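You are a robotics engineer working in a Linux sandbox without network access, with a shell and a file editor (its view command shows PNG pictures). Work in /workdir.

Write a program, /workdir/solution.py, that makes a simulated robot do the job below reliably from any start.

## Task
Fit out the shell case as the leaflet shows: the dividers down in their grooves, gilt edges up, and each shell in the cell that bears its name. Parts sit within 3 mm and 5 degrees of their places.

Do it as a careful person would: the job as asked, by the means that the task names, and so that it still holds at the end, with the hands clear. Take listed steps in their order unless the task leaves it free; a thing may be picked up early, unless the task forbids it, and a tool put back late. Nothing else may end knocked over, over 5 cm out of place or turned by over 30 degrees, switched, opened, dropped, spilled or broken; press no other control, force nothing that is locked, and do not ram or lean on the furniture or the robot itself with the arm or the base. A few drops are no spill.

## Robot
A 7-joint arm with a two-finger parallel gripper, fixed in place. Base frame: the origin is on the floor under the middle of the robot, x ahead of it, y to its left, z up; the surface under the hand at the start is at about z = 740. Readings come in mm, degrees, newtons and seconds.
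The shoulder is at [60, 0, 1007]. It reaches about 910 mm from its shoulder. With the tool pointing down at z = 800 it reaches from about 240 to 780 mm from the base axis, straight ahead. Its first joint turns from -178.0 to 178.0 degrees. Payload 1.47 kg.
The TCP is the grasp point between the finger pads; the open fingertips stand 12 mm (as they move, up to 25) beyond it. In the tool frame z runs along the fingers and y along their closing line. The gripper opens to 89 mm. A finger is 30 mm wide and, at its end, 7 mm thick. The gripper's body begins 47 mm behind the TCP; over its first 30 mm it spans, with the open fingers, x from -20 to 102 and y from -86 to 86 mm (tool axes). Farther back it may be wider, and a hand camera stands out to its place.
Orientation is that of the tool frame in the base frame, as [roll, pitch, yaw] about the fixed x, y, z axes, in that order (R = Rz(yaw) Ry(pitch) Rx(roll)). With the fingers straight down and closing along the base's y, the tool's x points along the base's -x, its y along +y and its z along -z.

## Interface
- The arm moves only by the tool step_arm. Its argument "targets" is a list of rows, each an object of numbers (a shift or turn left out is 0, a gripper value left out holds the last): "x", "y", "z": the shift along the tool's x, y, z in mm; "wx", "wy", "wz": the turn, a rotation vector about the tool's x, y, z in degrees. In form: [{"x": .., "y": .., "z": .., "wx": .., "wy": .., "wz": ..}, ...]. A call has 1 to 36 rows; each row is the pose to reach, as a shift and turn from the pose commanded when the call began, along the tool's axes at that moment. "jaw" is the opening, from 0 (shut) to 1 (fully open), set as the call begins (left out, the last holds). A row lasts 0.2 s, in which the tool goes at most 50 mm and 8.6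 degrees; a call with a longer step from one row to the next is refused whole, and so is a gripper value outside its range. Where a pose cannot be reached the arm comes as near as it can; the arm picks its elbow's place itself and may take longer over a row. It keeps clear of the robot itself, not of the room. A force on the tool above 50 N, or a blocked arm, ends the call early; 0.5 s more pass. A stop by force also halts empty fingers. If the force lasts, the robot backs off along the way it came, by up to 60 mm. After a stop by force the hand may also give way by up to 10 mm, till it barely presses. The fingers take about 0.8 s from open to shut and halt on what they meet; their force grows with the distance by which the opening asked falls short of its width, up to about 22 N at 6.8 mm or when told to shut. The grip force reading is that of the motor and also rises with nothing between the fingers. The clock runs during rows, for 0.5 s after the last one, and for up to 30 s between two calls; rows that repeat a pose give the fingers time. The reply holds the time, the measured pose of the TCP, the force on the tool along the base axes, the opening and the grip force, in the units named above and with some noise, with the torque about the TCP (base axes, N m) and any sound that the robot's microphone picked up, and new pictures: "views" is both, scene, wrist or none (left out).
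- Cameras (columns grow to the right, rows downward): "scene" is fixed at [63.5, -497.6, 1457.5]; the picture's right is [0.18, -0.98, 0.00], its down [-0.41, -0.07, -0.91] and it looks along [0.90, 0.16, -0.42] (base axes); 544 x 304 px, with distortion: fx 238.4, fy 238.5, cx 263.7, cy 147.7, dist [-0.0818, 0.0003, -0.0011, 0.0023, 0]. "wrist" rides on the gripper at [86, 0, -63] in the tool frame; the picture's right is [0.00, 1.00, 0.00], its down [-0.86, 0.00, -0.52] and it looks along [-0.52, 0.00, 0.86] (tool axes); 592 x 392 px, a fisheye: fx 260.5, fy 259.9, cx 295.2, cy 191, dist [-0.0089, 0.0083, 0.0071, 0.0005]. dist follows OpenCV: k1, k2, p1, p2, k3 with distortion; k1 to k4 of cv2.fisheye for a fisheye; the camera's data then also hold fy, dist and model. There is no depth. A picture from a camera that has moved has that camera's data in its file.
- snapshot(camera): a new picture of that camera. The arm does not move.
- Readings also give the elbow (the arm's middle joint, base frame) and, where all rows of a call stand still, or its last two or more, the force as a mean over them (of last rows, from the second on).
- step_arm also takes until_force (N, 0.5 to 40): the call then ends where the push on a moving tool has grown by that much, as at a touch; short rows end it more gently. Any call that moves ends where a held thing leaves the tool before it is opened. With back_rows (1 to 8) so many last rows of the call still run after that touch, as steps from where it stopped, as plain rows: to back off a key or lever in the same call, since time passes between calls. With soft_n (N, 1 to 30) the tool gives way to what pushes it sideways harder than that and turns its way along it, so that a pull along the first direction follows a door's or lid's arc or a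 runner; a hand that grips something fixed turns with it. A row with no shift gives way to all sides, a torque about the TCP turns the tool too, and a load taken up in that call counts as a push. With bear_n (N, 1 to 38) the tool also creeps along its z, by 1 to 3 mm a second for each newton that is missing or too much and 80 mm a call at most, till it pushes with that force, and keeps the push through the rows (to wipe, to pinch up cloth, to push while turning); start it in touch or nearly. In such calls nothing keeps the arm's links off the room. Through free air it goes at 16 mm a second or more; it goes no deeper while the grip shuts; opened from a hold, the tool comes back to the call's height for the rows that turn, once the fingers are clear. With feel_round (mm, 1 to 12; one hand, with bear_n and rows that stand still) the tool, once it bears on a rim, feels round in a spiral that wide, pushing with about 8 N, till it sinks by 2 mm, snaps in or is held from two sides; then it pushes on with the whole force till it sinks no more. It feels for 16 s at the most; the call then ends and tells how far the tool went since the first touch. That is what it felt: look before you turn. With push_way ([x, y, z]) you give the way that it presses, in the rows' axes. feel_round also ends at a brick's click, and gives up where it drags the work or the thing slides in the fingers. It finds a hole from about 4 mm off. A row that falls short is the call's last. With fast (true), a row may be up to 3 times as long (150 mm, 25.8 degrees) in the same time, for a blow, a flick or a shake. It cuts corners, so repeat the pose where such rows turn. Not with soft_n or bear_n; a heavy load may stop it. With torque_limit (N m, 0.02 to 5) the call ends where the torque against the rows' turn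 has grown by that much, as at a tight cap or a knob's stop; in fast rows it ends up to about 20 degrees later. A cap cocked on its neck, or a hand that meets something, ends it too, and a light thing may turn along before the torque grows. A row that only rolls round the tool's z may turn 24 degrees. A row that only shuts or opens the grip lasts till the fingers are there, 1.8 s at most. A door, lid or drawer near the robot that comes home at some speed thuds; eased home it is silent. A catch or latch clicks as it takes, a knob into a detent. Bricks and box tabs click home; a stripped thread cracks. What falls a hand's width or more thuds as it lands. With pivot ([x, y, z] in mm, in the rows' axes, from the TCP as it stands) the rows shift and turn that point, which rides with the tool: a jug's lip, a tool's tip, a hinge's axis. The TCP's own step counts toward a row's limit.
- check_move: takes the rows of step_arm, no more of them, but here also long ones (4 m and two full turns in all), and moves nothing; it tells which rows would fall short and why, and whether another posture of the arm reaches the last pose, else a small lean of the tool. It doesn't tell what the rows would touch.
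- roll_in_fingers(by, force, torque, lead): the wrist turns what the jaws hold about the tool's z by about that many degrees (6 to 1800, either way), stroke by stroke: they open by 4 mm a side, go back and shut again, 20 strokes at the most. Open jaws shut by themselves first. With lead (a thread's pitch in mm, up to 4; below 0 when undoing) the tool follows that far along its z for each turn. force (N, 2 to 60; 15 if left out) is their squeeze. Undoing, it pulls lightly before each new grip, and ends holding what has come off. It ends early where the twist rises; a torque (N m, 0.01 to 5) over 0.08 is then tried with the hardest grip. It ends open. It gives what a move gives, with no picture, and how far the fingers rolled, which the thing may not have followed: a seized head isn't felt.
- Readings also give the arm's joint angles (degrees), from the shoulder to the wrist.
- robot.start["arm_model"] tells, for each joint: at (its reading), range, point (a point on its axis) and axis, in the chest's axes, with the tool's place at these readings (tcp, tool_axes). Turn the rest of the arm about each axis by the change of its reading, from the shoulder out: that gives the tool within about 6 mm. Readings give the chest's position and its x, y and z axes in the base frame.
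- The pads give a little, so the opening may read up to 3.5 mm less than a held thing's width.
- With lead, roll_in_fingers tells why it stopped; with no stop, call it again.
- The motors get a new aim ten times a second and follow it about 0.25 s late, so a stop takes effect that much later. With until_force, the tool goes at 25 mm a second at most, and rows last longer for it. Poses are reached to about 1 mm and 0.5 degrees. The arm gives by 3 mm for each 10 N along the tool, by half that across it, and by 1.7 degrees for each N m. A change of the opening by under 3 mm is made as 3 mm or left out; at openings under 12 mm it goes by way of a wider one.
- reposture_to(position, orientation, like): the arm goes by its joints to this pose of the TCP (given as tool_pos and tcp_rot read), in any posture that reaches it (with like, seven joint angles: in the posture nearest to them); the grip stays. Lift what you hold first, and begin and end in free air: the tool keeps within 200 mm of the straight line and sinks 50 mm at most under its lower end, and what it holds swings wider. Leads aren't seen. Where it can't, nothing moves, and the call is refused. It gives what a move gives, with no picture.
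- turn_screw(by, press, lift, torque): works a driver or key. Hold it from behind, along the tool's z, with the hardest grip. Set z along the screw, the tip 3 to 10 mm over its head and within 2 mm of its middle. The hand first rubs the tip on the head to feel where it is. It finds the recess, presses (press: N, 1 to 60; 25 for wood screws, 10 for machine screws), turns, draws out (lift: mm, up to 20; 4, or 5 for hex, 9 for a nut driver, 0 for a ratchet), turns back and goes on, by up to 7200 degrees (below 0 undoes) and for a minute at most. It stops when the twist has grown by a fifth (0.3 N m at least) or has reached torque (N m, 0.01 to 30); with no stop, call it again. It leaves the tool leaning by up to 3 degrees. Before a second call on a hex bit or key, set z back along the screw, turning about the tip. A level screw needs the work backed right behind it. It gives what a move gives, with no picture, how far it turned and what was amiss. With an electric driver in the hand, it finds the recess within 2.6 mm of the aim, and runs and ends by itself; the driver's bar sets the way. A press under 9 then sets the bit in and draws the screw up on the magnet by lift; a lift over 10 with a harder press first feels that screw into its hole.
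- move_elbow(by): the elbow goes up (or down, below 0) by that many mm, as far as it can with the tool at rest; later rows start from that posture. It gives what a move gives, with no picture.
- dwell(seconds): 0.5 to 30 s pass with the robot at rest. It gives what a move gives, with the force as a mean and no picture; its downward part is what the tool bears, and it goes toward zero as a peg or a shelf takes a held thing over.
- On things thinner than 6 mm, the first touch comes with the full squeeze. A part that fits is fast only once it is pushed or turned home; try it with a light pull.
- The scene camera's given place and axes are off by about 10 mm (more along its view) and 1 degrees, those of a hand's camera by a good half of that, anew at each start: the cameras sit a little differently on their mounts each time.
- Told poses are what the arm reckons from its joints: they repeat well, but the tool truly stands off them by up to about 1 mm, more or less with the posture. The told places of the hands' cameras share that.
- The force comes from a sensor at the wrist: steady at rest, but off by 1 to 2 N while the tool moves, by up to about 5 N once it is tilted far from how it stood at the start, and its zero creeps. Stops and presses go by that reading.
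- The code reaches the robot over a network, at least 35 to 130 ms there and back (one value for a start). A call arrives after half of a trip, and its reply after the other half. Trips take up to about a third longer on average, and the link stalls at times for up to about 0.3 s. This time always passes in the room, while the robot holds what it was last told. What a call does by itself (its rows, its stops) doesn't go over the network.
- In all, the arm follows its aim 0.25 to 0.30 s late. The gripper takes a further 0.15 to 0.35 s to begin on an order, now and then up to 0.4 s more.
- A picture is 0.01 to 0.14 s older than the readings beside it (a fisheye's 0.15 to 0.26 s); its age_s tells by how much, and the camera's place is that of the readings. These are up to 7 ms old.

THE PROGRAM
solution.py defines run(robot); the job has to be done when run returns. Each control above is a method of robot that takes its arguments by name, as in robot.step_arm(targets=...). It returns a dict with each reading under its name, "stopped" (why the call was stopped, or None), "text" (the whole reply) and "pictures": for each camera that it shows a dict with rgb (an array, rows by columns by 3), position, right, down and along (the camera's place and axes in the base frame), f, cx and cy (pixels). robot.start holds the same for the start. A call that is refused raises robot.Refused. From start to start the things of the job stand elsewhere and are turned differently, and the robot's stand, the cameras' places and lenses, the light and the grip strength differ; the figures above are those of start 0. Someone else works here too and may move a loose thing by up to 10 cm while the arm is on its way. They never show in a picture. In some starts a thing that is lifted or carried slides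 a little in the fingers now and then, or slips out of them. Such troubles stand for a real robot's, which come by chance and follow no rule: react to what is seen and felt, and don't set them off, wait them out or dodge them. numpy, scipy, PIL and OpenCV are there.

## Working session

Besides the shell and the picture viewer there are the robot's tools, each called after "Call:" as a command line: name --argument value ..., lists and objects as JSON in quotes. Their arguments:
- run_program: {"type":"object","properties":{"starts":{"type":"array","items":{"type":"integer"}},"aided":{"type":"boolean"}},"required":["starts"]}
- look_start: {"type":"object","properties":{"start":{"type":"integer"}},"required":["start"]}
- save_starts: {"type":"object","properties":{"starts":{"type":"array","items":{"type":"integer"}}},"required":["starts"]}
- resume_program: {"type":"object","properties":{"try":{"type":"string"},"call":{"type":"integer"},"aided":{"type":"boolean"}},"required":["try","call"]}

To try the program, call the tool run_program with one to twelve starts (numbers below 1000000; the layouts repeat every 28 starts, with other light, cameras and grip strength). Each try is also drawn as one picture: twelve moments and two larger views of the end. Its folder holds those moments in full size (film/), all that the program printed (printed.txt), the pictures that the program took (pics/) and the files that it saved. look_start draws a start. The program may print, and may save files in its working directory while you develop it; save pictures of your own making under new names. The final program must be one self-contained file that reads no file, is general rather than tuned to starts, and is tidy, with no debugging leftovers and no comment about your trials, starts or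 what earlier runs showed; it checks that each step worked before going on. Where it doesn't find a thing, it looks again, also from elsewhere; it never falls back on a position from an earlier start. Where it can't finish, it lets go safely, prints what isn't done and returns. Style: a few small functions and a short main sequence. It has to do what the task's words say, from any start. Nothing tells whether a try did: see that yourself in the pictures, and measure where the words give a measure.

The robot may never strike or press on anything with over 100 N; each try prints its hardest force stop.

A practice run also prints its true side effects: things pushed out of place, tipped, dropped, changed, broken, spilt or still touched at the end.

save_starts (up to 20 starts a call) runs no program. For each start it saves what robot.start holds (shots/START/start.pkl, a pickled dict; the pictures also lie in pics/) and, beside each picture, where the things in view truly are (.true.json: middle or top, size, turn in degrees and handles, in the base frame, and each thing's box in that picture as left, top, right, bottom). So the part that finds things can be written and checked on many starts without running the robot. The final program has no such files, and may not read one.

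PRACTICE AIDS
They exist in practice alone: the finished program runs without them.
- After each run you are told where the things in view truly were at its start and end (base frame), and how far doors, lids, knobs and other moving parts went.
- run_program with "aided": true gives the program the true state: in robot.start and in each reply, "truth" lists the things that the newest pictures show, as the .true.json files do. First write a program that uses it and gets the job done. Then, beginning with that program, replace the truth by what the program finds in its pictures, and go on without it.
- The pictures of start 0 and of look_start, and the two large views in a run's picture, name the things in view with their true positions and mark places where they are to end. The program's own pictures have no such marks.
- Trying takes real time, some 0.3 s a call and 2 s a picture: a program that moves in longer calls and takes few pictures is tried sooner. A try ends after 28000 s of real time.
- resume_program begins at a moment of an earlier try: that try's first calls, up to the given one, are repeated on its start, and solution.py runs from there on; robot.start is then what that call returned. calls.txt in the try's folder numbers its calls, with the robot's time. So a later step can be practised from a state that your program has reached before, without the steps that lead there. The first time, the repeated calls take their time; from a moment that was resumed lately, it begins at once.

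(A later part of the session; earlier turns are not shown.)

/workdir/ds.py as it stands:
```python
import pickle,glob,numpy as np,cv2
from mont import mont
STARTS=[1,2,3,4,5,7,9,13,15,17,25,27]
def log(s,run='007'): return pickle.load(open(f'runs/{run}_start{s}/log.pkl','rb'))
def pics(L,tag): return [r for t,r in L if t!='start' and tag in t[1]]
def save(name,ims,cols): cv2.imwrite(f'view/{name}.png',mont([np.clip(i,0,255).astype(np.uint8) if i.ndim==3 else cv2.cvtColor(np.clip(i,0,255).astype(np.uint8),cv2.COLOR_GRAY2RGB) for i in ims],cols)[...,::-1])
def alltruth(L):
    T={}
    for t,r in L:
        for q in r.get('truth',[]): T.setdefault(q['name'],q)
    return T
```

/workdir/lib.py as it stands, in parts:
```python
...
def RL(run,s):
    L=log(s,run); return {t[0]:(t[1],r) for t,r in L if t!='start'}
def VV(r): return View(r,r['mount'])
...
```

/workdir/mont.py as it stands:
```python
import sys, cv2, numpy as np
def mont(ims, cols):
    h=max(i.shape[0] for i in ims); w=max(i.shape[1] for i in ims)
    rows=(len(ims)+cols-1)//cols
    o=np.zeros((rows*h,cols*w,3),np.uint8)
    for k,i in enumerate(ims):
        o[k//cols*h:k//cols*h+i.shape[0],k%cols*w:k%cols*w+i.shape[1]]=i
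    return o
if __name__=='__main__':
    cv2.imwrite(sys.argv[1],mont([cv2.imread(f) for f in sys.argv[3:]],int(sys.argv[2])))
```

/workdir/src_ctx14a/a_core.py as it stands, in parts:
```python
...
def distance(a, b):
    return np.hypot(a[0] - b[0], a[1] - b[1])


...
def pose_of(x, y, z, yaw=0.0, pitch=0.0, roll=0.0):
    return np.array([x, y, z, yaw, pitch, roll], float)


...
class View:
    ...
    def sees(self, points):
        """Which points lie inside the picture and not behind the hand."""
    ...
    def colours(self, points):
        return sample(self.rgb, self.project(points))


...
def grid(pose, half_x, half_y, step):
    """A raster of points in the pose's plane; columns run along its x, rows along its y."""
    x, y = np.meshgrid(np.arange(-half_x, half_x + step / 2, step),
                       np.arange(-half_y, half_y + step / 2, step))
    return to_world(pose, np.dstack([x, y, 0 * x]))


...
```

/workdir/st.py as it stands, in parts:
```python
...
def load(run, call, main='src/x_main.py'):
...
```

```bash
cd /workdir && cat src/d_div.py
```

```text
# ---------------------------------------------------------------- the dividers

HALF_LENGTH = {"long": 122.5, "short": 104.5}
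GROOVES = [("long", pose_of(0, 34.5, 0)), ("long", pose_of(0, -34.5, 0)),
           ("short", pose_of(40.5, 0, 0, 90)), ("short", pose_of(-40.5, 0, 0, 90))]
DIVIDER_GAP, SLOT_PITCH, RACK = 28.0, 48.0, (90, 100)


def divider_pattern(kind, like=gold, flank=9):
    half = HALF_LENGTH[kind]
    pattern = [(like, 0.6, patch(half, 0))]
    for side in (-1, 1):
        pattern += [(like, -0.3, patch(half, 0, y=flank * side)),
                    (like, 0.2, patch(6, 0, x=(half - 9) * side)),
                    (like, -0.2, patch(6, 1, x=(half + 10) * side))]
    return pattern


def gilt_stretches(kind):
    """From where to where the edge is gilt; the notches cut it into three on a long divider."""
    half = HALF_LENGTH[kind]
    return np.reshape([-half, *[-44, -37, 37, 44] * (kind == "long"), half], (-1, 2))


def divider_edges(kind):
    edges = []
    for start, end in gilt_stretches(kind):
        edges += [edge((start + 3, y, 0), (end - 3, y, 0), (0, -y / 3, 0), GILT) for y in (-3, 3)]
        edges += [edge((x, -1, 0), (x, 1, 0), (inward, 0, 0), GILT)
                  for x, inward in ((start, 1), (end, -1))]
    return lambda eye: np.concatenate(edges)


def shows_gilt(view, kind, pose):
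    """Whether the gilt edge is in view, and begins and ends where it should."""
    line = patch(HALF_LENGTH[kind] + 10, 0, step=1)
    bounds, points = gilt_stretches(kind).ravel(), to_world(pose, line)
    colours = view.colours(points[None])[0]
    telling = view.sees(points) & (np.abs(line[:, :1] - bounds).min(axis=1) > 2)
    telling &= ndimage.minimum_filter1d(colours.max(axis=1), 9) > 35
    wrong = np.where(np.searchsorted(bounds, line[:, 0]) % 2, gold(colours) < 0.1, gold(colours) > 0.5)
    return telling.mean() > 0.3 and np.sum(wrong & telling) < 3


def measure_divider(view, kind, near):
    """The pose of the middle of the gilt edge, if a divider of this kind stands near there."""
    score, rough = search(view, divider_pattern(kind), near, (30, 12), 1.5, np.arange(-3, 3.1, 0.75))
    for start in (near, rough) * int(score > 0.25):
        pose = fit([view], divider_edges(kind), start, LEVEL, (8, 5, 3))[1]
        if shows_gilt(view, kind, pose):
            return pose
    return None


def spot_rack(view, case):
    """Roughly the pose of one of the dividers that stand outside the case."""
    score, line = search(view, divider_pattern("short"), *WHOLE_TABLE, 3, range(0, 180, 2),
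                         lambda points: ~in_case(case, points))
    return line if score > 0.35 else None


def racked_dividers(bench, count):
    """The kinds and poses of the dividers in the rack, from the nearest to the farthest."""
    found = []
    for height in (240, 290, 200):
        line = bench.seek("the rack", lambda view: spot_rack(view, bench.case), bench.rack)
        view, found = bench.look_down(line, height), []
        line = search(view, divider_pattern("short"), line, (30, 24), 2, range(-8, 9))[1]
        for slot in range(-3, 4):
            for kind in HALF_LENGTH:
                pose = measure_divider(view, kind, moved(line, left=SLOT_PITCH * slot))
                if pose is not None and not in_case(bench.case, pose[:3]):
                    found.append((kind, pose))
                    break
        if len(found) >= count:
            break
    if found:
        bench.rack = np.mean([pose for _, pose in found], axis=0)
    return sorted(found, key=lambda item: distance(item[1], SHOULDER))


def divider_grips():
    """Tool poses in a divider's frame, the handiest first."""
    grips = []
    for offset, pitch in itertools.product((13, 6, 0, -8, -20, -30, -45, -60), range(0, 41, 5)):
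        lean = pose_of(offset, 0, -23 if offset > -50 else -17, 0, pitch)
        grip = compose(lean + 15 * np.sin(np.radians(pitch)) * UP, tip_length(6) * UP)
        grips.append((abs(pitch - 24) + abs(offset - 13 + pitch / 3), grip))
    return [grip for _, grip in sorted(grips, key=lambda item: item[0])]


def gripping_pose(bench, divider, grip, obstacles=()):
    """A tool pose that holds the divider so, from either end, with room to lift it; or None."""
    poses = [unwound(compose(moved(divider, turn=turn), grip)) for turn in (0, 180)]
    for pose in sorted(poses, key=lambda pose: abs(pose[3] - azimuth(pose))):
        if bench.allows(pose) and bench.allows(pose + 60 * UP) and clearance(pose, 14, obstacles) > 2:
            return pose
    return None


def seating_pose(bench, kind, groove, grip):
    around = walls(bench.case, False) + walls(bench.case)[6:] * (kind == "short")
    return gripping_pose(bench, compose(bench.case, groove), grip, around)


def plan_divider(bench, kind, divider, groove):
    """A grip that suits both where the divider stands and its groove; or None."""
    return next((grip for grip in divider_grips() if gripping_pose(bench, divider, grip) is not None
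                 and seating_pose(bench, kind, groove, grip) is not None), None)


def grip_divider(bench, kind, divider, grip, pose):
    """Measure the divider once more from just over the tool pose, and take hold of it."""
    arm = bench.arm
    arm.open_to(50)
    divider = measure_divider(bench.look_from(pose + 60 * UP), kind, divider)
    if divider is None:
        raise Trouble(f"the {kind} divider is no longer where it was")
    pose = compose(aligned(divider, pose[3]), grip)
    arm.open_to(DIVIDER_GAP)
    arm.go(pose + 30 * UP)
    arm.go(pose, 3, until_force=5)
    close_on(bench, 0, f"the {kind} divider")


def turn_rack(bench, handle, angles):
    """Turn the rack on the spot, by the first of the angles that suits, holding a short divider."""
    side = np.sign(to_local(handle, bench.rack_middle[:3])[1])
    middle = moved(handle, left=1.5 * SLOT_PITCH * side)
    for angle, grip in itertools.product(angles, divider_grips()):
        start = gripping_pose(bench, handle, grip)
        turns = np.linspace(0, angle, 20)
        if start is not None and all(bench.allows(turned_about(start, middle, t)) for t in turns):
            grip_divider(bench, "short", handle, grip, start)
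            stopped = bench.arm.follow([turned_about(bench.arm.aim, middle, t) for t in turns[1:]],
                                       until_force=12)
            bench.rack_turn += bench.arm.aim[3] - bench.taken_at[3]
            bench.arm.open_to(DIVIDER_GAP)
            withdraw(bench.arm)
            if not stopped:
                return
            break
    raise Trouble("the rack cannot be turned")


def pick_divider(bench, kind, groove, left):
    """The farthest divider of this kind in the rack, which holds so many; and the others there.

    A rack that is partly out of reach is turned, and turned back before the last one is taken.
    """
    for _ in range(4):
        racked = racked_dividers(bench, left)
        divider = next((pose for name, pose in racked[::-1] if name == kind), None)
        if divider is None:
            raise Trouble(f"there is no {kind} divider in the rack")
        middle = bench.rack if left == len(GROOVES) else bench.rack_middle
        aside = to_local(divider, middle[:3])[1]
        bench.rack_middle = moved(divider, left=aside - wrap(aside - SLOT_PITCH / 2, SLOT_PITCH))
        if len(racked) == 1 and abs(bench.rack_turn) > 8:
            turn_rack(bench, divider, [-bench.rack_turn])
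        elif plan_divider(bench, kind, divider, groove) is None:
            turn_rack(bench, racked[0][1], [
                angle for angle in sorted(range(-90, 91, 10), key=abs)[1:] if all(
                    plan_divider(bench, name, turned_about(pose, bench.rack_middle, angle * share),
                                 groove) is not None
                    for name, pose in racked for share in (0.65, 1))])
        else:
            return divider, [item for item in racked if item[1] is not divider]
    raise Trouble(f"the {kind} divider is out of reach")


def aim_divider(bench, kind, groove, grip):
    """Bring the held divider over its groove and measure both.

    Gives the tool pose that seats it, and how far it has slid down in the fingers.
    """
    arm = bench.arm
    for _ in range(3):
        pose = seating_pose(bench, kind, groove, grip)
        if pose is None:
            break
        bench.travel(pose + 58 * UP, RIM + 60)
        view = arm.look()
        if sees_case(bench, view):
            level, slid = (fit([view], divider_edges(kind), compose(view.tool, inverse(grip)),
                               [4, 2, 10 * free, 1, 3 * free, 0], (10, 5, 3))[1] for free in (0, 1))
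            dbg('held', relative(compose(view.tool, inverse(grip)), level), relative(level, slid), arm.gap)
            seat = aligned(compose(bench.case, groove), pose[3])
            return compose(seat, relative(level, view.tool)), level[2] - slid[2]
        find_case(bench)
    raise Trouble(f"the {kind} divider cannot be brought over its groove")


def take_deeper(arm, tool):
    """Let the divider that stands on its edge settle between the fingers, and grip it from there."""
    arm.open_to(12)
    arm.slide(tool, 2, until_force=4)
    arm.open_to(0)


def grip_anew(bench, kind, groove, grip):
    """Stand the held divider on the rim beside its groove, and take it as deep as at first."""
    arm = bench.arm
    stand = moved(seating_pose(bench, kind, groove, grip), left=9, up=RIM - FLOOR + 0.5)
    bench.travel(stand + 30 * UP, 0)
    arm.feel_down(stand, 0)
    dbg('  anew', arm.pose - stand, arm.gap)
    take_deeper(arm, stand)
    arm.go(stand + 30 * UP, 10)


def lower_divider(arm, seat):
    """Lower the divider, trying a little to each side where it catches. True if it went in."""
    shifts = np.array([(0, 0.6, 0, 0), (0.7, 0, 0, 0), (0, 0.4, 0, 0.3), (0, 0.4, 0, -0.3),
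                       (0, 1.3, 0, 0), (1.5, 0, 0, 0), (2.5, 0, 0, 0)])
    arm.go(seat + 35 * UP, 10)
    for shift in [(), *(side * shift for shift in shifts for side in (1, -1))]:
        pose = moved(seat, *shift)
        arm.slide(pose + min(arm.aim[2] + 2.5 - seat[2], 35) * UP)
        arm.slide(pose - UP, 1, until_force=2.2)
        if 2 < arm.pose[2] - seat[2] < 20:
            dbg('  push', round(arm.pose[2] - seat[2], 1))
            arm.slide(pose - UP, 1, until_force=7)
        dbg('  lower', shift, round(arm.pose[2] - seat[2], 1), arm.reply['force'], arm.reply['ft_torque'])
        if not 9 < arm.pose[2] - seat[2] < 28.5:
            break
    return arm.pose[2] < seat[2] + 9


def seat_divider(bench, kind, groove, grip):
    """Set the held divider into its groove; one that has slid in the fingers is gripped anew."""
    arm = bench.arm
    for count in range(4):
        seat, slid = aim_divider(bench, kind, groove, grip)
        if (slid < 6 or count % 2) and lower_divider(arm, seat):
            return
        if not arm.holding:
            break
        grip_anew(bench, kind, groove, grip)
    raise Trouble(f"the {kind} divider does not go into its groove")


def pressed_home(bench, kind, groove):
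    """Press on the gilt edge with shut fingers. True if it is level with the rim."""
    arm = bench.arm
    seats = (seating_pose(bench, kind, groove, grip) for grip in divider_grips())
    seat = next((seat for seat in seats if seat is not None), None)
    if seat is None:
        raise Trouble(f"the {kind} divider is out of reach in the case")
    touch = seat + (RIM - to_world(seat, [-15, 0, -tip_length(0)])[2]) * UP
    arm.open_to(0)
    bench.travel(touch + 15 * UP, CRUISE)
    height = arm.feel_down(touch, 5, 8)
    withdraw(arm)
    dbg('pressed', round(height, 1))
    return -4.5 < height < 2
```

```bash
cd /workdir && cat src/d_stray.py; cat src/x_roll.py src/x_dropshell.py; cat rl.sh; diff src_ctx14a/g_fallen.py src/g_fallen.py | head -80
```

```text
# ---------------------------------------------------------------- a divider that has slipped out

WOOD = paint((0.14, -0.29, 4.8), (0.12, 0.14, 1.0))
NOTCHES = {"long": (40.5, 1), "short": (34.5, -1)}


def rack_boxes(middle):
    """The rack's plate and its two rails."""
    return [box(middle, 83, 95, 6)] + [box(moved(middle, x), 8, 95, 15) for x in (-75, 75)]


def hidden_by(view, boxes):
    """Which pixels show these boxes."""
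    mask = np.zeros(view.rgb.shape[:2], np.uint8)
    for (pose, half), part in itertools.product(boxes, np.linspace(-1, 1, 7)):
        for pixel in view.project(grid(pose + part * half[2] * UP, *half[:2], 3)).reshape(-1, 2):
            cv2.circle(mask, np.int32(pixel + 0.5), 4, 1, -1)
    return mask > 0


class Overlay:
    """Several views laid over each other, with the pale wood and gilt that are not accounted for.

    Each image holds where these show, and what speaks for a wooden face and for a gilt one.
    """

    def __init__(self, views, rack, dividers):
        self.views, self.rack, self.images = views, rack, []
        for view in views:
            clear = ~hidden_by(view, dividers) & (view.rgb.max(axis=-1) > 35)
            gilt, bare = gold(view.rgb) * clear, clear & ~hidden_by(view, rack)
            body = np.maximum(np.minimum(1.5 * WOOD(view.rgb), 1) * bare, gilt)
            wooden = (body - 0.5) * bare
            self.images.append(np.float32(np.dstack([body, wooden, wooden + 3 * gilt - 0.5 * clear])))

    def colours(self, points):
        return np.mean([sample(image[..., 0], view.project(points))
                        for view, image in zip(self.views, self.images)], axis=0)

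    def sees(self, points):
        return True

    def settle(self, kind, pose):
        """The pose of a divider's middle, near this one, that explains most; with its score."""
        x, across = np.meshgrid(np.linspace(-1, 1, 99) * HALF_LENGTH[kind], np.linspace(-0.9, 0.9, 7))
        crossing, half = NOTCHES[kind]
        notched = np.where((np.abs(np.abs(x) - crossing) < 3.5) & (half * across > 0.1), -2, 1)
        faces = []
        for side in (-1, 1):
            faces += [(np.dstack([x, 3 * side + 0 * x, 14 * across]), [0, 28 * side, 0], 1, notched),
                      (np.dstack([x, 3 * across, 14 * side + 0 * x]), [0, 0, 6 * side], 1 + (side > 0), 1)]

        def placed(change):
            return compose(pose, change * [3, 1, 1, 0.5, 0.5, 5])

        def loss(change):
            place, score = placed(change), 0
            frame = axes(place)
            for view, image in zip(self.views, self.images):
                sight = unit((view.position - place[:3]) @ frame * [0, 1, 1])
                for points, normal, channel, weight in (face for face in faces if sight @ face[1] > 0):
                    pixels = view.project(points @ frame.T + place[:3])
                    score += sight @ normal * np.mean(weight * sample(image, pixels)[..., channel])
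            line = place[:3] + x[0, :, None] * frame[:, 0]
            ground = TABLE + np.max([2 * part[1][2] * over(part, line) for part in self.rack], axis=0)
            return 0.3 * np.max(ground + 2 - line[:, 2], initial=0) - score / len(self.views)

        best = optimize.minimize(loss, np.zeros(6), options={"maxiter": 20}, jac=lambda change: [
            loss(change + step / 2) - loss(change - step / 2) for step in np.eye(6)])
        return -best.fun, placed(best.x)


def ring_views(bench, place):
    views = [bench.look_down(place, 270)]
    for way in azimuth(place) + np.arange(-150, 151, 60):
        spot = moved(pose_of(*place[:2], 0, way), 140)
        views.append(bench.look_down(spot, 240, (5, 15, 25, 33), [way, azimuth(place)]))
    return views


def locate_divider(bench, kind):
    """The pose of the middle of the divider that left the hand, however it lies."""
    bench.arm.open_to(FULL_GAP)
    pattern = divider_pattern(kind, np.float32, 24)
    for place in (bench.left_at, bench.rack_middle, bench.case):
        overlay = Overlay(ring_views(bench, place), rack_boxes(bench.rack_middle), bench.standing)
        score, rough = best_of(search(overlay, pattern, pose_of(*place[:2], z), (170, 170), 3,
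                                      range(0, 180, 2)) for z in range(745, 800, 10))
        if score > 0.2:
            score, body = best_of(overlay.settle(kind, rough + pose_of(0, 0, 0, 0, 0, roll))
                                  for roll in range(-150, 180, 60))
            dbg('  stray', round(score, 2), body); TRUE_DIV(bench, kind, body)
            if score > 0.3:
                return body
    raise Trouble(f"the {kind} divider is not to be seen")


def cross_grips(bench, body):
    """Ways to grip the divider across from above, however it is rolled: cost, gap, tool pose."""
    plate, *rails = rack_boxes(bench.rack_middle)
    width, height = (np.abs(heading(body[5] + turn)) @ [6, 28] for turn in (0, 90))
    for along, pitch, room in itertools.product(range(-105, 106, 15), (0, 15, 30), (24, 16, 8)):
        spot = to_world(body, [along, 0, 0])
        around = walls(bench.case, False) + bench.standing + rails + [plate] * (not over(plate, spot))
        gaps = width + room, width, 6 if spot[2] < RIM else width
        for level in [max(spot[2] - 7, TABLE)] + [RIM + 2] * int(spot[2] < RIM < spot[2] + height / 2 - 6):
            tips = pose_of(*spot[:2], level + 15 * heading(pitch)[1], aligned(body, azimuth(spot))[3], pitch)
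            tool = unwound(compose(tips, tip_length(gaps[0]) * UP))
            free = min(clearance(tool, gap, around) for gap in gaps)
            if free > 0.5 and all(bench.allows(tool + up * UP, gaps[0]) for up in (0, 60)):
                yield abs(along) + pitch - 3 * room - 15 * min(free, 4), gaps[0], tool
                break


def shove_divider(bench, kind, body):
    """Push the divider out of a narrow place along its length, with the shut fingers."""
    arm, line = bench.arm, aligned(body, azimuth(body))
    around = walls(bench.case, False) + bench.standing + rack_boxes(bench.rack_middle)
    sides = sorted((1, -1), key=lambda side: (not any(cross_grips(bench, moved(line, -55 * side))),
                                              abs(distance(moved(line, -55 * side), SHOULDER) - 480)))
    for side, aside, level, pitch in itertools.product(
            sides, (0, 4, -4, 8, -8, 12, -12), (1.5, 7.5, 16.5), (0, 20, 40)):
        end = to_world(line, [side * (HALF_LENGTH[kind] + 25), 0, 0])
        low = max(end[2] - 7, TABLE + level)
        tips = pose_of(*end[:2], low + 15 * heading(pitch)[1], line[3], pitch)
        start = unwound(compose(moved(tips, left=aside), tip_length(0) * UP))
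        path = [moved(start, -side * way) for way in range(0, 81, 20)]
        if low < end[2] + 3 and all(clearance(pose, 0, around) > 1 and bench.allows(pose + up * UP, 0)
                                    for pose in path for up in (0, 50)):
            arm.open_to(0)
            bench.travel(start + 45 * UP, CRUISE)
            if arm.feel_down(start, 0) < 6:
                arm.slide(moved(arm.aim, -80 * side), 5, until_force=6)
                dbg('  shoved', side, aside, pitch, low, arm.pose - start, arm.force)
                arm.slide(moved(arm.aim, 3 * side))
                bench.left_at = moved(line, -55 * side)
                return withdraw(arm)
            withdraw(arm)
    raise Trouble(f"there is no way to take hold of the {kind} divider")


def pinch_pose(bench, body, spare):
    """For a divider that lies flat and raised: its hinge, and a grip on it that leans halfway over.

    One finger is then under the gilt edge. None if there is no such grip.
    """
    side = np.sign(body[5])
    around = walls(bench.case, False) + bench.standing + rack_boxes(bench.rack_middle)
    hinge = moved(np.r_[body[:4], 0, 48 * side], 0, 14 * side, -1)
    for pitch, turn in itertools.product((0, 15), (0, 180)):
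        tool = unwound(compose(hinge, compose(pose_of(0, 0, 2, turn, pitch), tip_length(52) * UP)))
        way = [compose(tool, up * UP) for up in (0, 15, 45)]
        if all(bench.allows(pose, 52, spare) and clearance(pose, 52, around) > 2 + spare for pose in way):
            return hinge, tool
    return None


def resting_poses(bench, kind):
    """Poses on top of the case in which a divider is well supported and askew to all grooves."""
    props = walls(bench.case, False) + bench.standing
    yaws = [bench.case[3] + turn for turn in range(0, 360, 15) if turn % 90]
    yaws.sort(key=lambda yaw: abs(wrap(yaw - azimuth(bench.case))))
    for yaw, place in itertools.product(yaws[:10], np.random.permutation(patch(96, 84, step=12))):
        rest = pose_of(*to_world(bench.case, place), yaw)
        points = grid(rest, HALF_LENGTH[kind] - 12, 24, 3)
        borne = np.any([over(prop, points) for prop in props], axis=0)
        if borne[:, :22].any(axis=1).all() and borne[:, -22:].any(axis=1).all():
            yield rest


def lay_on_case(bench, kind, body, roll):
    """Lay the held divider, whose middle has this pose, across the case with this roll."""
    arm, grip = bench.arm, relative(body, bench.arm.aim)
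    for spare, rest in itertools.product((3, 0.5), resting_poses(bench, kind)):
        goal = rest + pose_of(0, 0, np.abs(heading(roll)) @ [14, 3], 0, 0, roll)
        tool = unwound(compose(goal, grip))
        if all(bench.allows(tool + up * UP) for up in (0, 50)) and (
                abs(roll) < 80 or pinch_pose(bench, goal, spare)):
            break
    else:
        raise Trouble(f"there is no place to lay the {kind} divider")
    arm.go(arm.aim + 15 * UP, 5)
    bench.travel(tool + 25 * UP, RIM + 70)
    height = arm.feel_down(tool, 10, 4)
    dbg('  put down', round(height, 1), arm.gap, arm.force)
    if roll == 0:
        take_deeper(arm, tool + UP)
    bench.left_at, bench.stood = goal, rest + 28 * UP
    arm.open_to(arm.gap + 10)
    arm.go(arm.aim + 35 * UP, 10)


def raise_divider(bench, kind, hinge, tool):
    """Tip the flat divider up into the closing fingers, and stand it across the case."""
    arm = bench.arm
    arm.open_to(52)
    bench.travel(compose(tool, 45 * UP), RIM + 100)
    arm.go(tool, 3, until_force=5)
    arm.open_to(16)
    arm.go(tool + 8 * UP, 2)
    close_on(bench, 0, f"the {kind} divider")
    dbg('  pinched', arm.gap, arm.force)
    lay_on_case(bench, kind, aligned(compose(hinge, 14 * UP), tool[3]), 0)


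def carry_divider(bench, kind, body, gap, tool):
    """Grip the divider across and lay it on the case, flat or on edge as the fingers turn it.

    One that they turn gilt edge down is let go at a slant, so that it falls flat.
    """
    arm = bench.arm
    arm.open_to(gap)
    bench.travel(tool + 40 * UP, CRUISE)
    height = arm.feel_down(tool, 0)
    dbg('  across', round(height, 1), round(gap), arm.force)
    if height > 12:
        raise Trouble(f"the fingers came down on something by the {kind} divider")
    arm.slide(arm.aim + 0.7 * (height > 1) * UP)
    close_on(bench, 0, f"the {kind} divider")
    dbg('  got', arm.gap, arm.force)
    body = aligned(body, tool[3])
    roll = 90 * np.sign(body[5]) if arm.gap > 15 else 0
    lay_on_case(bench, kind, np.r_[body[:5], roll], roll or 30 * (abs(body[5]) > 90))


def regain_divider(bench, kind):
    """Get the divider that left the hand to stand upright again; gives the pose of its gilt edge."""
    for _ in range(6):
        bench.arm.open_to(FULL_GAP)
        divider = measure_divider(bench.look_down(bench.stood, 240), kind, bench.stood)
        if divider is not None:
            return divider
        body = locate_divider(bench, kind)
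        flat = abs(abs(body[5]) - 90) < 25 and abs(body[4]) < 1 and abs(body[2] - RIM - 2) < 3
        pinch = flat and pinch_pose(bench, np.r_[body[:2], RIM + 3, body[3:]], -2)
        ways = sorted(cross_grips(bench, body), key=lambda way: way[0] + np.random.uniform(0, 30))
        if pinch:
            raise_divider(bench, kind, *pinch)
        elif ways:
            carry_divider(bench, kind, body, *ways[0][1:])
        else:
            shove_divider(bench, kind, body)
    raise Trouble(f"the {kind} divider cannot be stood up again")


def fit_divider(bench, index):
    """Set a divider into its groove, until it is seen and felt to be down in it."""
    kind, groove = GROOVES[index]
    arm = bench.arm
    for _ in range(4):
        arm.open_to(FULL_GAP)
        view, seat = find_case(bench), compose(bench.case, groove)
        line = to_world(seat, patch(HALF_LENGTH[kind] - 10, 1))[None]
        if gold(view.colours(line)[view.sees(line)]).mean() > 0.5 and pressed_home(bench, kind, groove):
            bench.stood = None
            return
        if bench.stood is None:
            divider, others = pick_divider(bench, kind, groove, len(GROOVES) - index)
            others += [(name, compose(bench.case, pose)) for name, pose in GROOVES[:index]]
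            bench.standing = [box(pose, HALF_LENGTH[name], 3, RIM - TABLE) for name, pose in others]
        else:
            divider = regain_divider(bench, kind)
        grip = plan_divider(bench, kind, divider, groove)
        if grip is None:
            raise Trouble(f"the {kind} divider is out of reach")
        grip_divider(bench, kind, divider, grip, gripping_pose(bench, divider, grip))
        bench.stood = divider
        arm.go(arm.aim + 15 * UP, 5)
        arm.go(arm.aim + 43 * UP, 15)
        DROP(bench, kind, groove, grip)
        seat_divider(bench, kind, groove, grip)
        bench.left_at = arm.pose
        arm.open_to(14)
        withdraw(arm)
    raise Trouble(f"the {kind} divider is not down in its groove")


def run(robot):
    global PEEKING; PEEKING = True
    bench = Bench(robot); arm = bench.arm
    get_bearings(bench); bench.rack_middle = pose_of(0, 900, TABLE); survey(bench); dbg('SURVEYED')
    for shell in [s for s in SHELLS if s.rolls][:1]:
        locate_shell(bench, shell); bench.fallen.add(shell)
        for k in range(14):
            LEAN[0] = (0, 4, 8, 12, 16)[k % 5]
            try:
                lie, pose, cover = locate_shell(bench, shell)
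                t = truth(arm, shell.name); dbg('LIE', shell.name, lie, t and (t['tilt'], t['centre']), 'err', t and to_local(pose, t['centre'])[:2], t and round(wrap(pose[3] - t['yaw'])))
                if not right_shell(bench, shell, 'askew', pose):
                    dbg('no fit'); fish_out(bench, shell, 'askew', cover, 1)
            except Trouble as e:
                dbg('TROUBLE', e); let_go(bench)


def attempt(bench, step, *arguments, tries=3):
    for left in reversed(range(tries)):
        try:
            return step(bench, *arguments)
        except Exception as trouble:
            dbg('TROUBLE', trouble if isinstance(trouble, Trouble) else 'CRASH ' + traceback.format_exc())
            let_go(bench)
            if not left or 'does not stay' in str(trouble):
                raise Trouble(trouble) from None

MOVES = 14
DROPPED = set()
def DROP_SHELL(bench, shell, grip):
    if shell in DROPPED: return
    DROPPED.add(shell); arm = bench.arm
    rng = np.random.default_rng(int(abs(bench.case[0] * 100)) + len(DROPPED))
    goal = grip.on(shell_place(bench.case, shell)) + 42 * UP
    start = arm.aim.copy(); way = goal - start; n = np.linalg.norm(way[:3])
    parts = [t for t in np.linspace(0, 1, 100) if in_case(bench.case, (start + t * way)[:3], 10)]
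    part = rng.uniform(parts[0], 1.05)
    step = min(30 / n, 7 / (np.abs(way[3:]).sum() + 1))
    first = min(max(part - 2 * step, 0), 1)
    bench.travel(start + first * way, 0)
    arm.follow([start + min(first + k * step, 1) * way for k in (1, 2, 3, 4)], jaw=min(1, (arm.gap + 10) / FULL_GAP))
    arm.open_to(FULL_GAP); here = arm.aim.copy()
    bench.leave(pose_of(*here[:2], TABLE)); bench.look_down(here, 220); t = truth(arm, shell.name)
    if t:
        p = np.array(t['centre'], float); loc = to_local(bench.case, p)
        dbg('DROP', shell.name, 'in' if in_case(bench.case, p) else 'out', 'cell', cell_middle(bench.case, p) / CELL, 'off', loc[:2] - cell_middle(bench.case, p), 'z', round(p[2] - FLOOR), 'yaw', round(wrap(t['yaw'] - bench.case[3])), 'tilt', t['tilt'])
    else: dbg('DROP', shell.name, 'unseen')
    raise Trouble('dropped')

def run(robot):
    bench = Bench(robot); arm = bench.arm
    attempt(bench, get_bearings)
    for index in range(4): attempt(bench, fit_divider, index, tries=6)
    bench.divided = True; survey(bench); dbg('SURVEYED')
    source = np.mean(list(bench.shells.values()), axis=0)
    for shell in sorted(SHELLS, key=lambda shell: -distance(shell_place(bench.case, shell), source)):
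        try:
            attempt(bench, place_shell, shell, tries=4); ok = 'ok'
        except Trouble as e: ok = 'FAILED ' + str(e)
        t = truth(arm, shell.name); c = truth(arm, 'shell case')
        dbg('RESULT', shell.name, ok, t and (t['tilt'], relative(shell_place(bench.case, shell), pose_of(*t['centre'], t['yaw']))[:2], round(wrap(t['yaw'] - bench.case[3]))))
for d in runs/$1_start*; do grep -E "LIE|took| roll|peek|TROUB|no fit|LOST|snatch" $d/dbg.txt | awk '{ if ($2=="LIE") printf "\n%s %s %s %s %s %s %s %s %s %s|", $1,$3,$4,$5,$8,$10,$11,$12,$13,$14; else if ($2=="took") printf " took w%s g%s gr%s |", $7,$11,$13; else if ($2=="roll") printf " roll %d %s |", $3, $4; else printf " %s |", substr($0,5,75) }'; echo; done
251,281c251,259
< def roll_over(bench, shell, cover):
<     """Roll a shell that lies on its side by a sixth of a turn, always the same way. False if stuck."""
<     arm, middle = bench.arm, cover.mean(axis=0)
<     axis = aligned(pose_of(*middle, bearing(np.linalg.svd(cover - middle, False)[2][0])), bench.roll_axis)
<     spots = to_local(axis, cover)
<     flanks = spots[np.abs(spots[:, 0]) < 15, 1]
<     width, bench.roll_axis = np.ptp(flanks), axis[3]
<     axis = moved(np.r_[axis[:2], TABLE + width / 2, axis[3:]], left=flanks.min() + width / 2)
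<     for turn in sorted((0, 180), key=lambda turn: abs(wrap(axis[3] + turn - azimuth(axis)))):
<         start, end = (unwound(compose(axis + pose_of(0, 0, 0, 0, 0, roll), pose_of(0, 0, 0, turn)))
<                       for roll in (-22, 35))
<         beyond = (width / 2 - (width / 2 + 10) * np.sin(np.radians(22))) / np.cos(np.radians(22))
<         start, end = (compose(pose, (tip_length(width) - beyond) * UP) for pose in (start, end))
<         if fits(bench, shell, [start + 2 * UP, end + 6 * UP], width + 6):
<             arm.open_to(width + 6)
<             bench.travel(compose(start, 35 * UP), CRUISE)
<             arm.go(compose(start, 3 * UP), 8)
<             ground = arm.feel_down(compose(start, 3 * UP) - 3 * UP, 3, 2)
<             arm.go(start + ground * UP + 0.3 * UP)
<             close_on(bench, 0, f"the {shell.name}")
<             bench.in_hand = shell
<             dbg('  roll', shell.name, 'w', round(width, 1), 'got', arm.gap, 'ground', round(ground, 1))
<             arm.go(arm.aim + 8 * UP, 4)
<             arm.go(end + 9 * UP)
<             arm.feel_down(end, 3, 2)
<             bench.leave(pose_of(*axis[:2], TABLE))
<             arm.open_to(arm.gap + 6, arm.aim + 2.5 * UP)
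<             arm.go(compose(arm.aim, 25 * UP), 8)
<             withdraw(arm)
<             return True
<     return False
---
> LEAN = [0]
> def end_grip(bench, shell, pose):
>     """The tool poses that take a shell by its ends, and lay it down a fifth of a turn on; or None."""
>     across, length = aligned(moved(pose, turn=90), azimuth(pose) + 90), np.ptp(shell.outline[:, 0])
>     side = heading(pose[3] - across[3])[1]
>     start = compose(unwound(across) + pose_of(0, 0, 0, 0, 0, LEAN[0] * side), pose_of(7, 0, tip_length(length)))
>     start[2] += (length / 2 + 13) * np.sin(np.radians(LEAN[0])) + 0.4
>     end = pose_of(*across[:2], TABLE + 25, start[3], 60)
>     return (start, end) if fits(bench, shell, np.linspace(start, end, 4), length + 16) else None
284,292c262,287
< def right_shell(bench, shell, lie, pose, cover):
<     """Take one step toward having a fallen shell on the table lie the right way up."""
<     if lie == "back" and rim_grip(bench, shell, pose):
<         turn_over(bench, shell, *rim_grip(bench, shell, pose))
<     elif lie == "back":
<         return restage(bench, shell, pose, rim_grip)
<     elif not roll_over(bench, shell, cover):
<         return restage(bench, shell, pose, lambda *_: True)
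<     return True
---
> def roll_over(bench, shell, start, end):
>     """Roll a shell that lies on its side, low over the table, and always to the left."""
>     arm, length = bench.arm, np.ptp(shell.outline[:, 0])
>     arm.open_to(length + 6)
>     bench.travel(start + 35 * UP, RIM + 40)
>     h = arm.feel_down(start, 8, 3)
>     arm.go(np.r_[start[:2], arm.pose[2] - 0.3, start[3:]]); f0 = arm.force
>     bench.taken_at = arm.aim
>     arm.open_to(length - 14)
>     dbg('  peek', LEAN[0], round(h, 1), f0, arm.force, arm.gap, arm.reply['grip_force'])
>     bench.in_hand = shell
>     arm.go(arm.aim + 10 * UP, 5)
>     dbg('  peek', arm.gap)
>     arm.go(end + 8 * UP)
>     dbg('  roll', arm.pose[4], arm.gap, arm.reply['stopped'])
>     PEEK(arm, shell, 'over')
>     set_down(bench, end, np.r_[end[:2], TABLE, end[3], 0, 0])
> 
> 
> def right_shell(bench, shell, lie, pose):
>     """Take one step toward having a fallen shell lie the right way up. False if there is none."""
>     plan, step = (rim_grip, turn_over) if lie == "back" else (end_grip, roll_over)
>     way = plan(bench, shell, pose)
>     if way:
>         step(bench, shell, *way)
>     return bool(way) or restage(bench, shell, pose, plan)
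```

```bash
cd /workdir && cat lib.py st.py res.py | head -150; ls runs | tail -30
```

```text
import glob
for f in sorted(glob.glob('src/[a-w]_*.py')): exec(compile(open(f).read(),f,'exec'))
from ds import *
np.set_printoptions(precision=2,suppress=True,linewidth=200)
Z=np.zeros(6)
def tpose(r,name,z=None):
    t=[q for q in r['truth'] if name in q['name']][0]
    return pose_of(*t['centre'][:2],t['centre'][2] if z is None else z,t['yaw'])
def dbg(*a): print(*a)
def RL(run,s):
    L=log(s,run); return {t[0]:(t[1],r) for t,r in L if t!='start'}
def VV(r): return View(r,r['mount'])
def draw(v,pts,col=(255,0,0),im=None,k=2):
    if im is None: im=cv2.resize(np.clip(v.rgb,0,255).astype(np.uint8),None,fx=k,fy=k,interpolation=cv2.INTER_CUBIC)
    for p in v.project(np.array(pts)): cv2.circle(im,(int(round((p[0]+.5)*k-.5)),int(round((p[1]+.5)*k-.5))),1,col,-1)
    return im
import re as _re
def sight(run,s,k,p=None,half=45,step=0.35,z=9):
    L=RL(run,s) if not isinstance(run,dict) else run; v=VV(L[k][1])
    im=np.clip(v.colours(grid(pose_of(*p[:2],p[2]+z,p[3] if len(p)>3 else 0),half,half,step)),0,255).astype(np.uint8)[::-1].copy()
    cv2.putText(im,f'{s}/{k}',(3,15),0,0.5,(255,255,255)); return im
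def lies(run,s):
    """(call, name, lie, tilt, true centre, seen pose, scores)"""
    out=[];last=None
    for l in open(f'runs/{run}_start{s}/dbg.txt'):
        m=_re.match(r'(\d+)  see (.*?) \[([\d., -]+)\] \[(.*)\]',l)
        if m: last=(int(m[1]),eval(m[3]),[float(x) for x in m[4].split()])
        m=_re.match(r'(\d+) LIE (.*) (upright|back|askew) \((\d+), (\[.*\])\)',l)
        if m: out.append((last[0],m[2],m[3],int(m[4]),eval(m[5]),last[2],last[1]))
    return out
import pickle, numpy as np, sys
def load(run, call, main='src/x_main.py'):
    import glob
    src=''.join(open(f).read() for f in sorted(glob.glob('src/[a-w]_*.py')))+open(main).read()
    G={}; exec(compile(src,'sol','exec'),G); G['dbg']=lambda *a: print(*a); G['PEEK']=lambda *a:None
    st=pickle.load(open(f'runs/{run}/states.pkl','rb'))[call]
    b=G['Bench'].__new__(G['Bench']); b.fallen=set(); b.in_hand=None
    for k,v in st.items():
        if k=='shells': b.shells={q:np.array(v[q.name]) for q in G['SHELLS'] if q.name in v}
        elif k=='standing': b.standing=[(np.array(p),np.array(h)) for p,h in v]
        elif k in('fallen','in_hand','mount'): pass
        else: setattr(b,k,np.array(v) if isinstance(v,list) else v)
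    G['S']={q.name.split()[0]:q for q in G['SHELLS']}
    return G,b
np.set_printoptions(precision=1, suppress=True, linewidth=200)
# res.py main run_dir call : like resume.sh, adding the olive's first sighting where the state lacks it
import sys,pickle,re,subprocess
from lib import *
main,d,call=sys.argv[1],sys.argv[2],int(sys.argv[3])
st=dict(pickle.load(open(f'runs/{d}/states.pkl','rb'))[call])
if not st.get('backs'):
    run,s=d[:3],int(d.split('start')[1]); L=RL(run,s); sh=SHELLS[-1]
    for l in open(f'runs/{d}/dbg.txt'):
        if re.match(r'(\d+)  see olive',l):
            k=int(l.split()[0]); v=VV(L[k][1]); near=pose_of(*[float(x) for x in re.findall(r'\[([^\]]*)\]',l)[-1].split()][:3])
            st['backs']={'olive':np.round(speckles(v,sh,measure_shell(v,sh,near,np.array(st['case'])).pose).astype(float),2).tolist()}; break
for a in sys.argv[4:]: exec(a)
subprocess.run(['./build.sh',main]); open('solution.py','a').write(f'STATE = {st}\n')
059_start348
059_start349
059_start350
059_start351
059_start352
059_start353
059_start354
060_start348
061_start0
061_start1
061_start10
061_start11
061_start12
061_start13
061_start6
061_start7
062_start0
062_start1
063_start0
063_start1
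064_start0
064_start1
065_start0
065_start1
066_start0
066_start1
067_start0
067_start1
068_start0
068_start1
```

```bash
cd /workdir && cat > t.py <<'E'
from lib import *
import pickle
ims=[]
for s in (0,1,6,7,10,11):
    L=RL('061',s); ST=pickle.load(open(f'runs/061_start{s}/states.pkl','rb'))
    best=None
    for k,(st,r) in L.items():
        if k in ST and ST[k].get('divided') and 'wrist' in r['pictures']:
            rm=np.array(ST[k]['rack_middle']); v=VV(r)
            d=distance(v.position,rm)-200*v.sees(grid(pose_of(*rm[:2],746,rm[3]),100,110,20)).mean()
            if best is None or d<best[0]: best=(d,k,v,rm,r)
    d,k,v,rm,r=best
    print(s,k,d,rm,[ (q['centre'],q['yaw'],q.get('size')) for q in r['truth'] if 'rack' in q['name']])
    ims.append(np.clip(v.colours(grid(pose_of(*rm[:2],746,rm[3]),130,130,0.75)),0,255).astype(np.uint8)[::-1])
save(np.vstack([np.hstack(ims[:3]),np.hstack(ims[3:])]),'racks')
E
python t.py; grep -n "def save" -A4 ds.py
```

```text
0 225 -98.88489720400636 [519.9  485.94 774.   178.99   0.     0.  ] []
1 214 -81.70699562353242 [584.26 421.26 774.     4.32   0.     0.  ] []
6 222 -98.12157378724487 [512.94 474.25 774.     8.07   0.     0.  ] []
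7 479 -16.592315958922796 [563.2  259.5  774.     8.23   0.     0.  ] []
10 225 -62.28196631012278 [465.49 542.09 774.   173.55   0.     0.  ] []
11 237 -113.79057453005365 [523.01 413.14 774.   168.5    0.     0.  ] []
6:def save(name,ims,cols): cv2.imwrite(f'view/{name}.png',mont([np.clip(i,0,255).astype(np.uint8) if i.ndim==3 else cv2.cvtColor(np.clip(i,0,255).astype(np.uint8),cv2.COLOR_GRAY2RGB) for i in ims],cols)[...,::-1])
7-def alltruth(L):
8-    T={}
9-    for t,r in L:
10-        for q in r.get('truth',[]): T.setdefault(q['name'],q)Traceback (most recent call last):
  File "/workdir/t.py", line 15, in <module>
    save(np.vstack([np.hstack(ims[:3]),np.hstack(ims[3:])]),'racks')
    ~~~~^^^^^^^^^^^^^^^^^^^^^^^^^^^^^^^^^^^^^^^^^^^^^^^^^^^^^^^^^^^^
TypeError: save() missing 1 required positional argument: 'cols'
```

```bash
cd /workdir && sed -i "s/^save(np.vstack.*/save('racks',ims,3)/" t.py && python t.py >/dev/null
```

```text
(no output)
```

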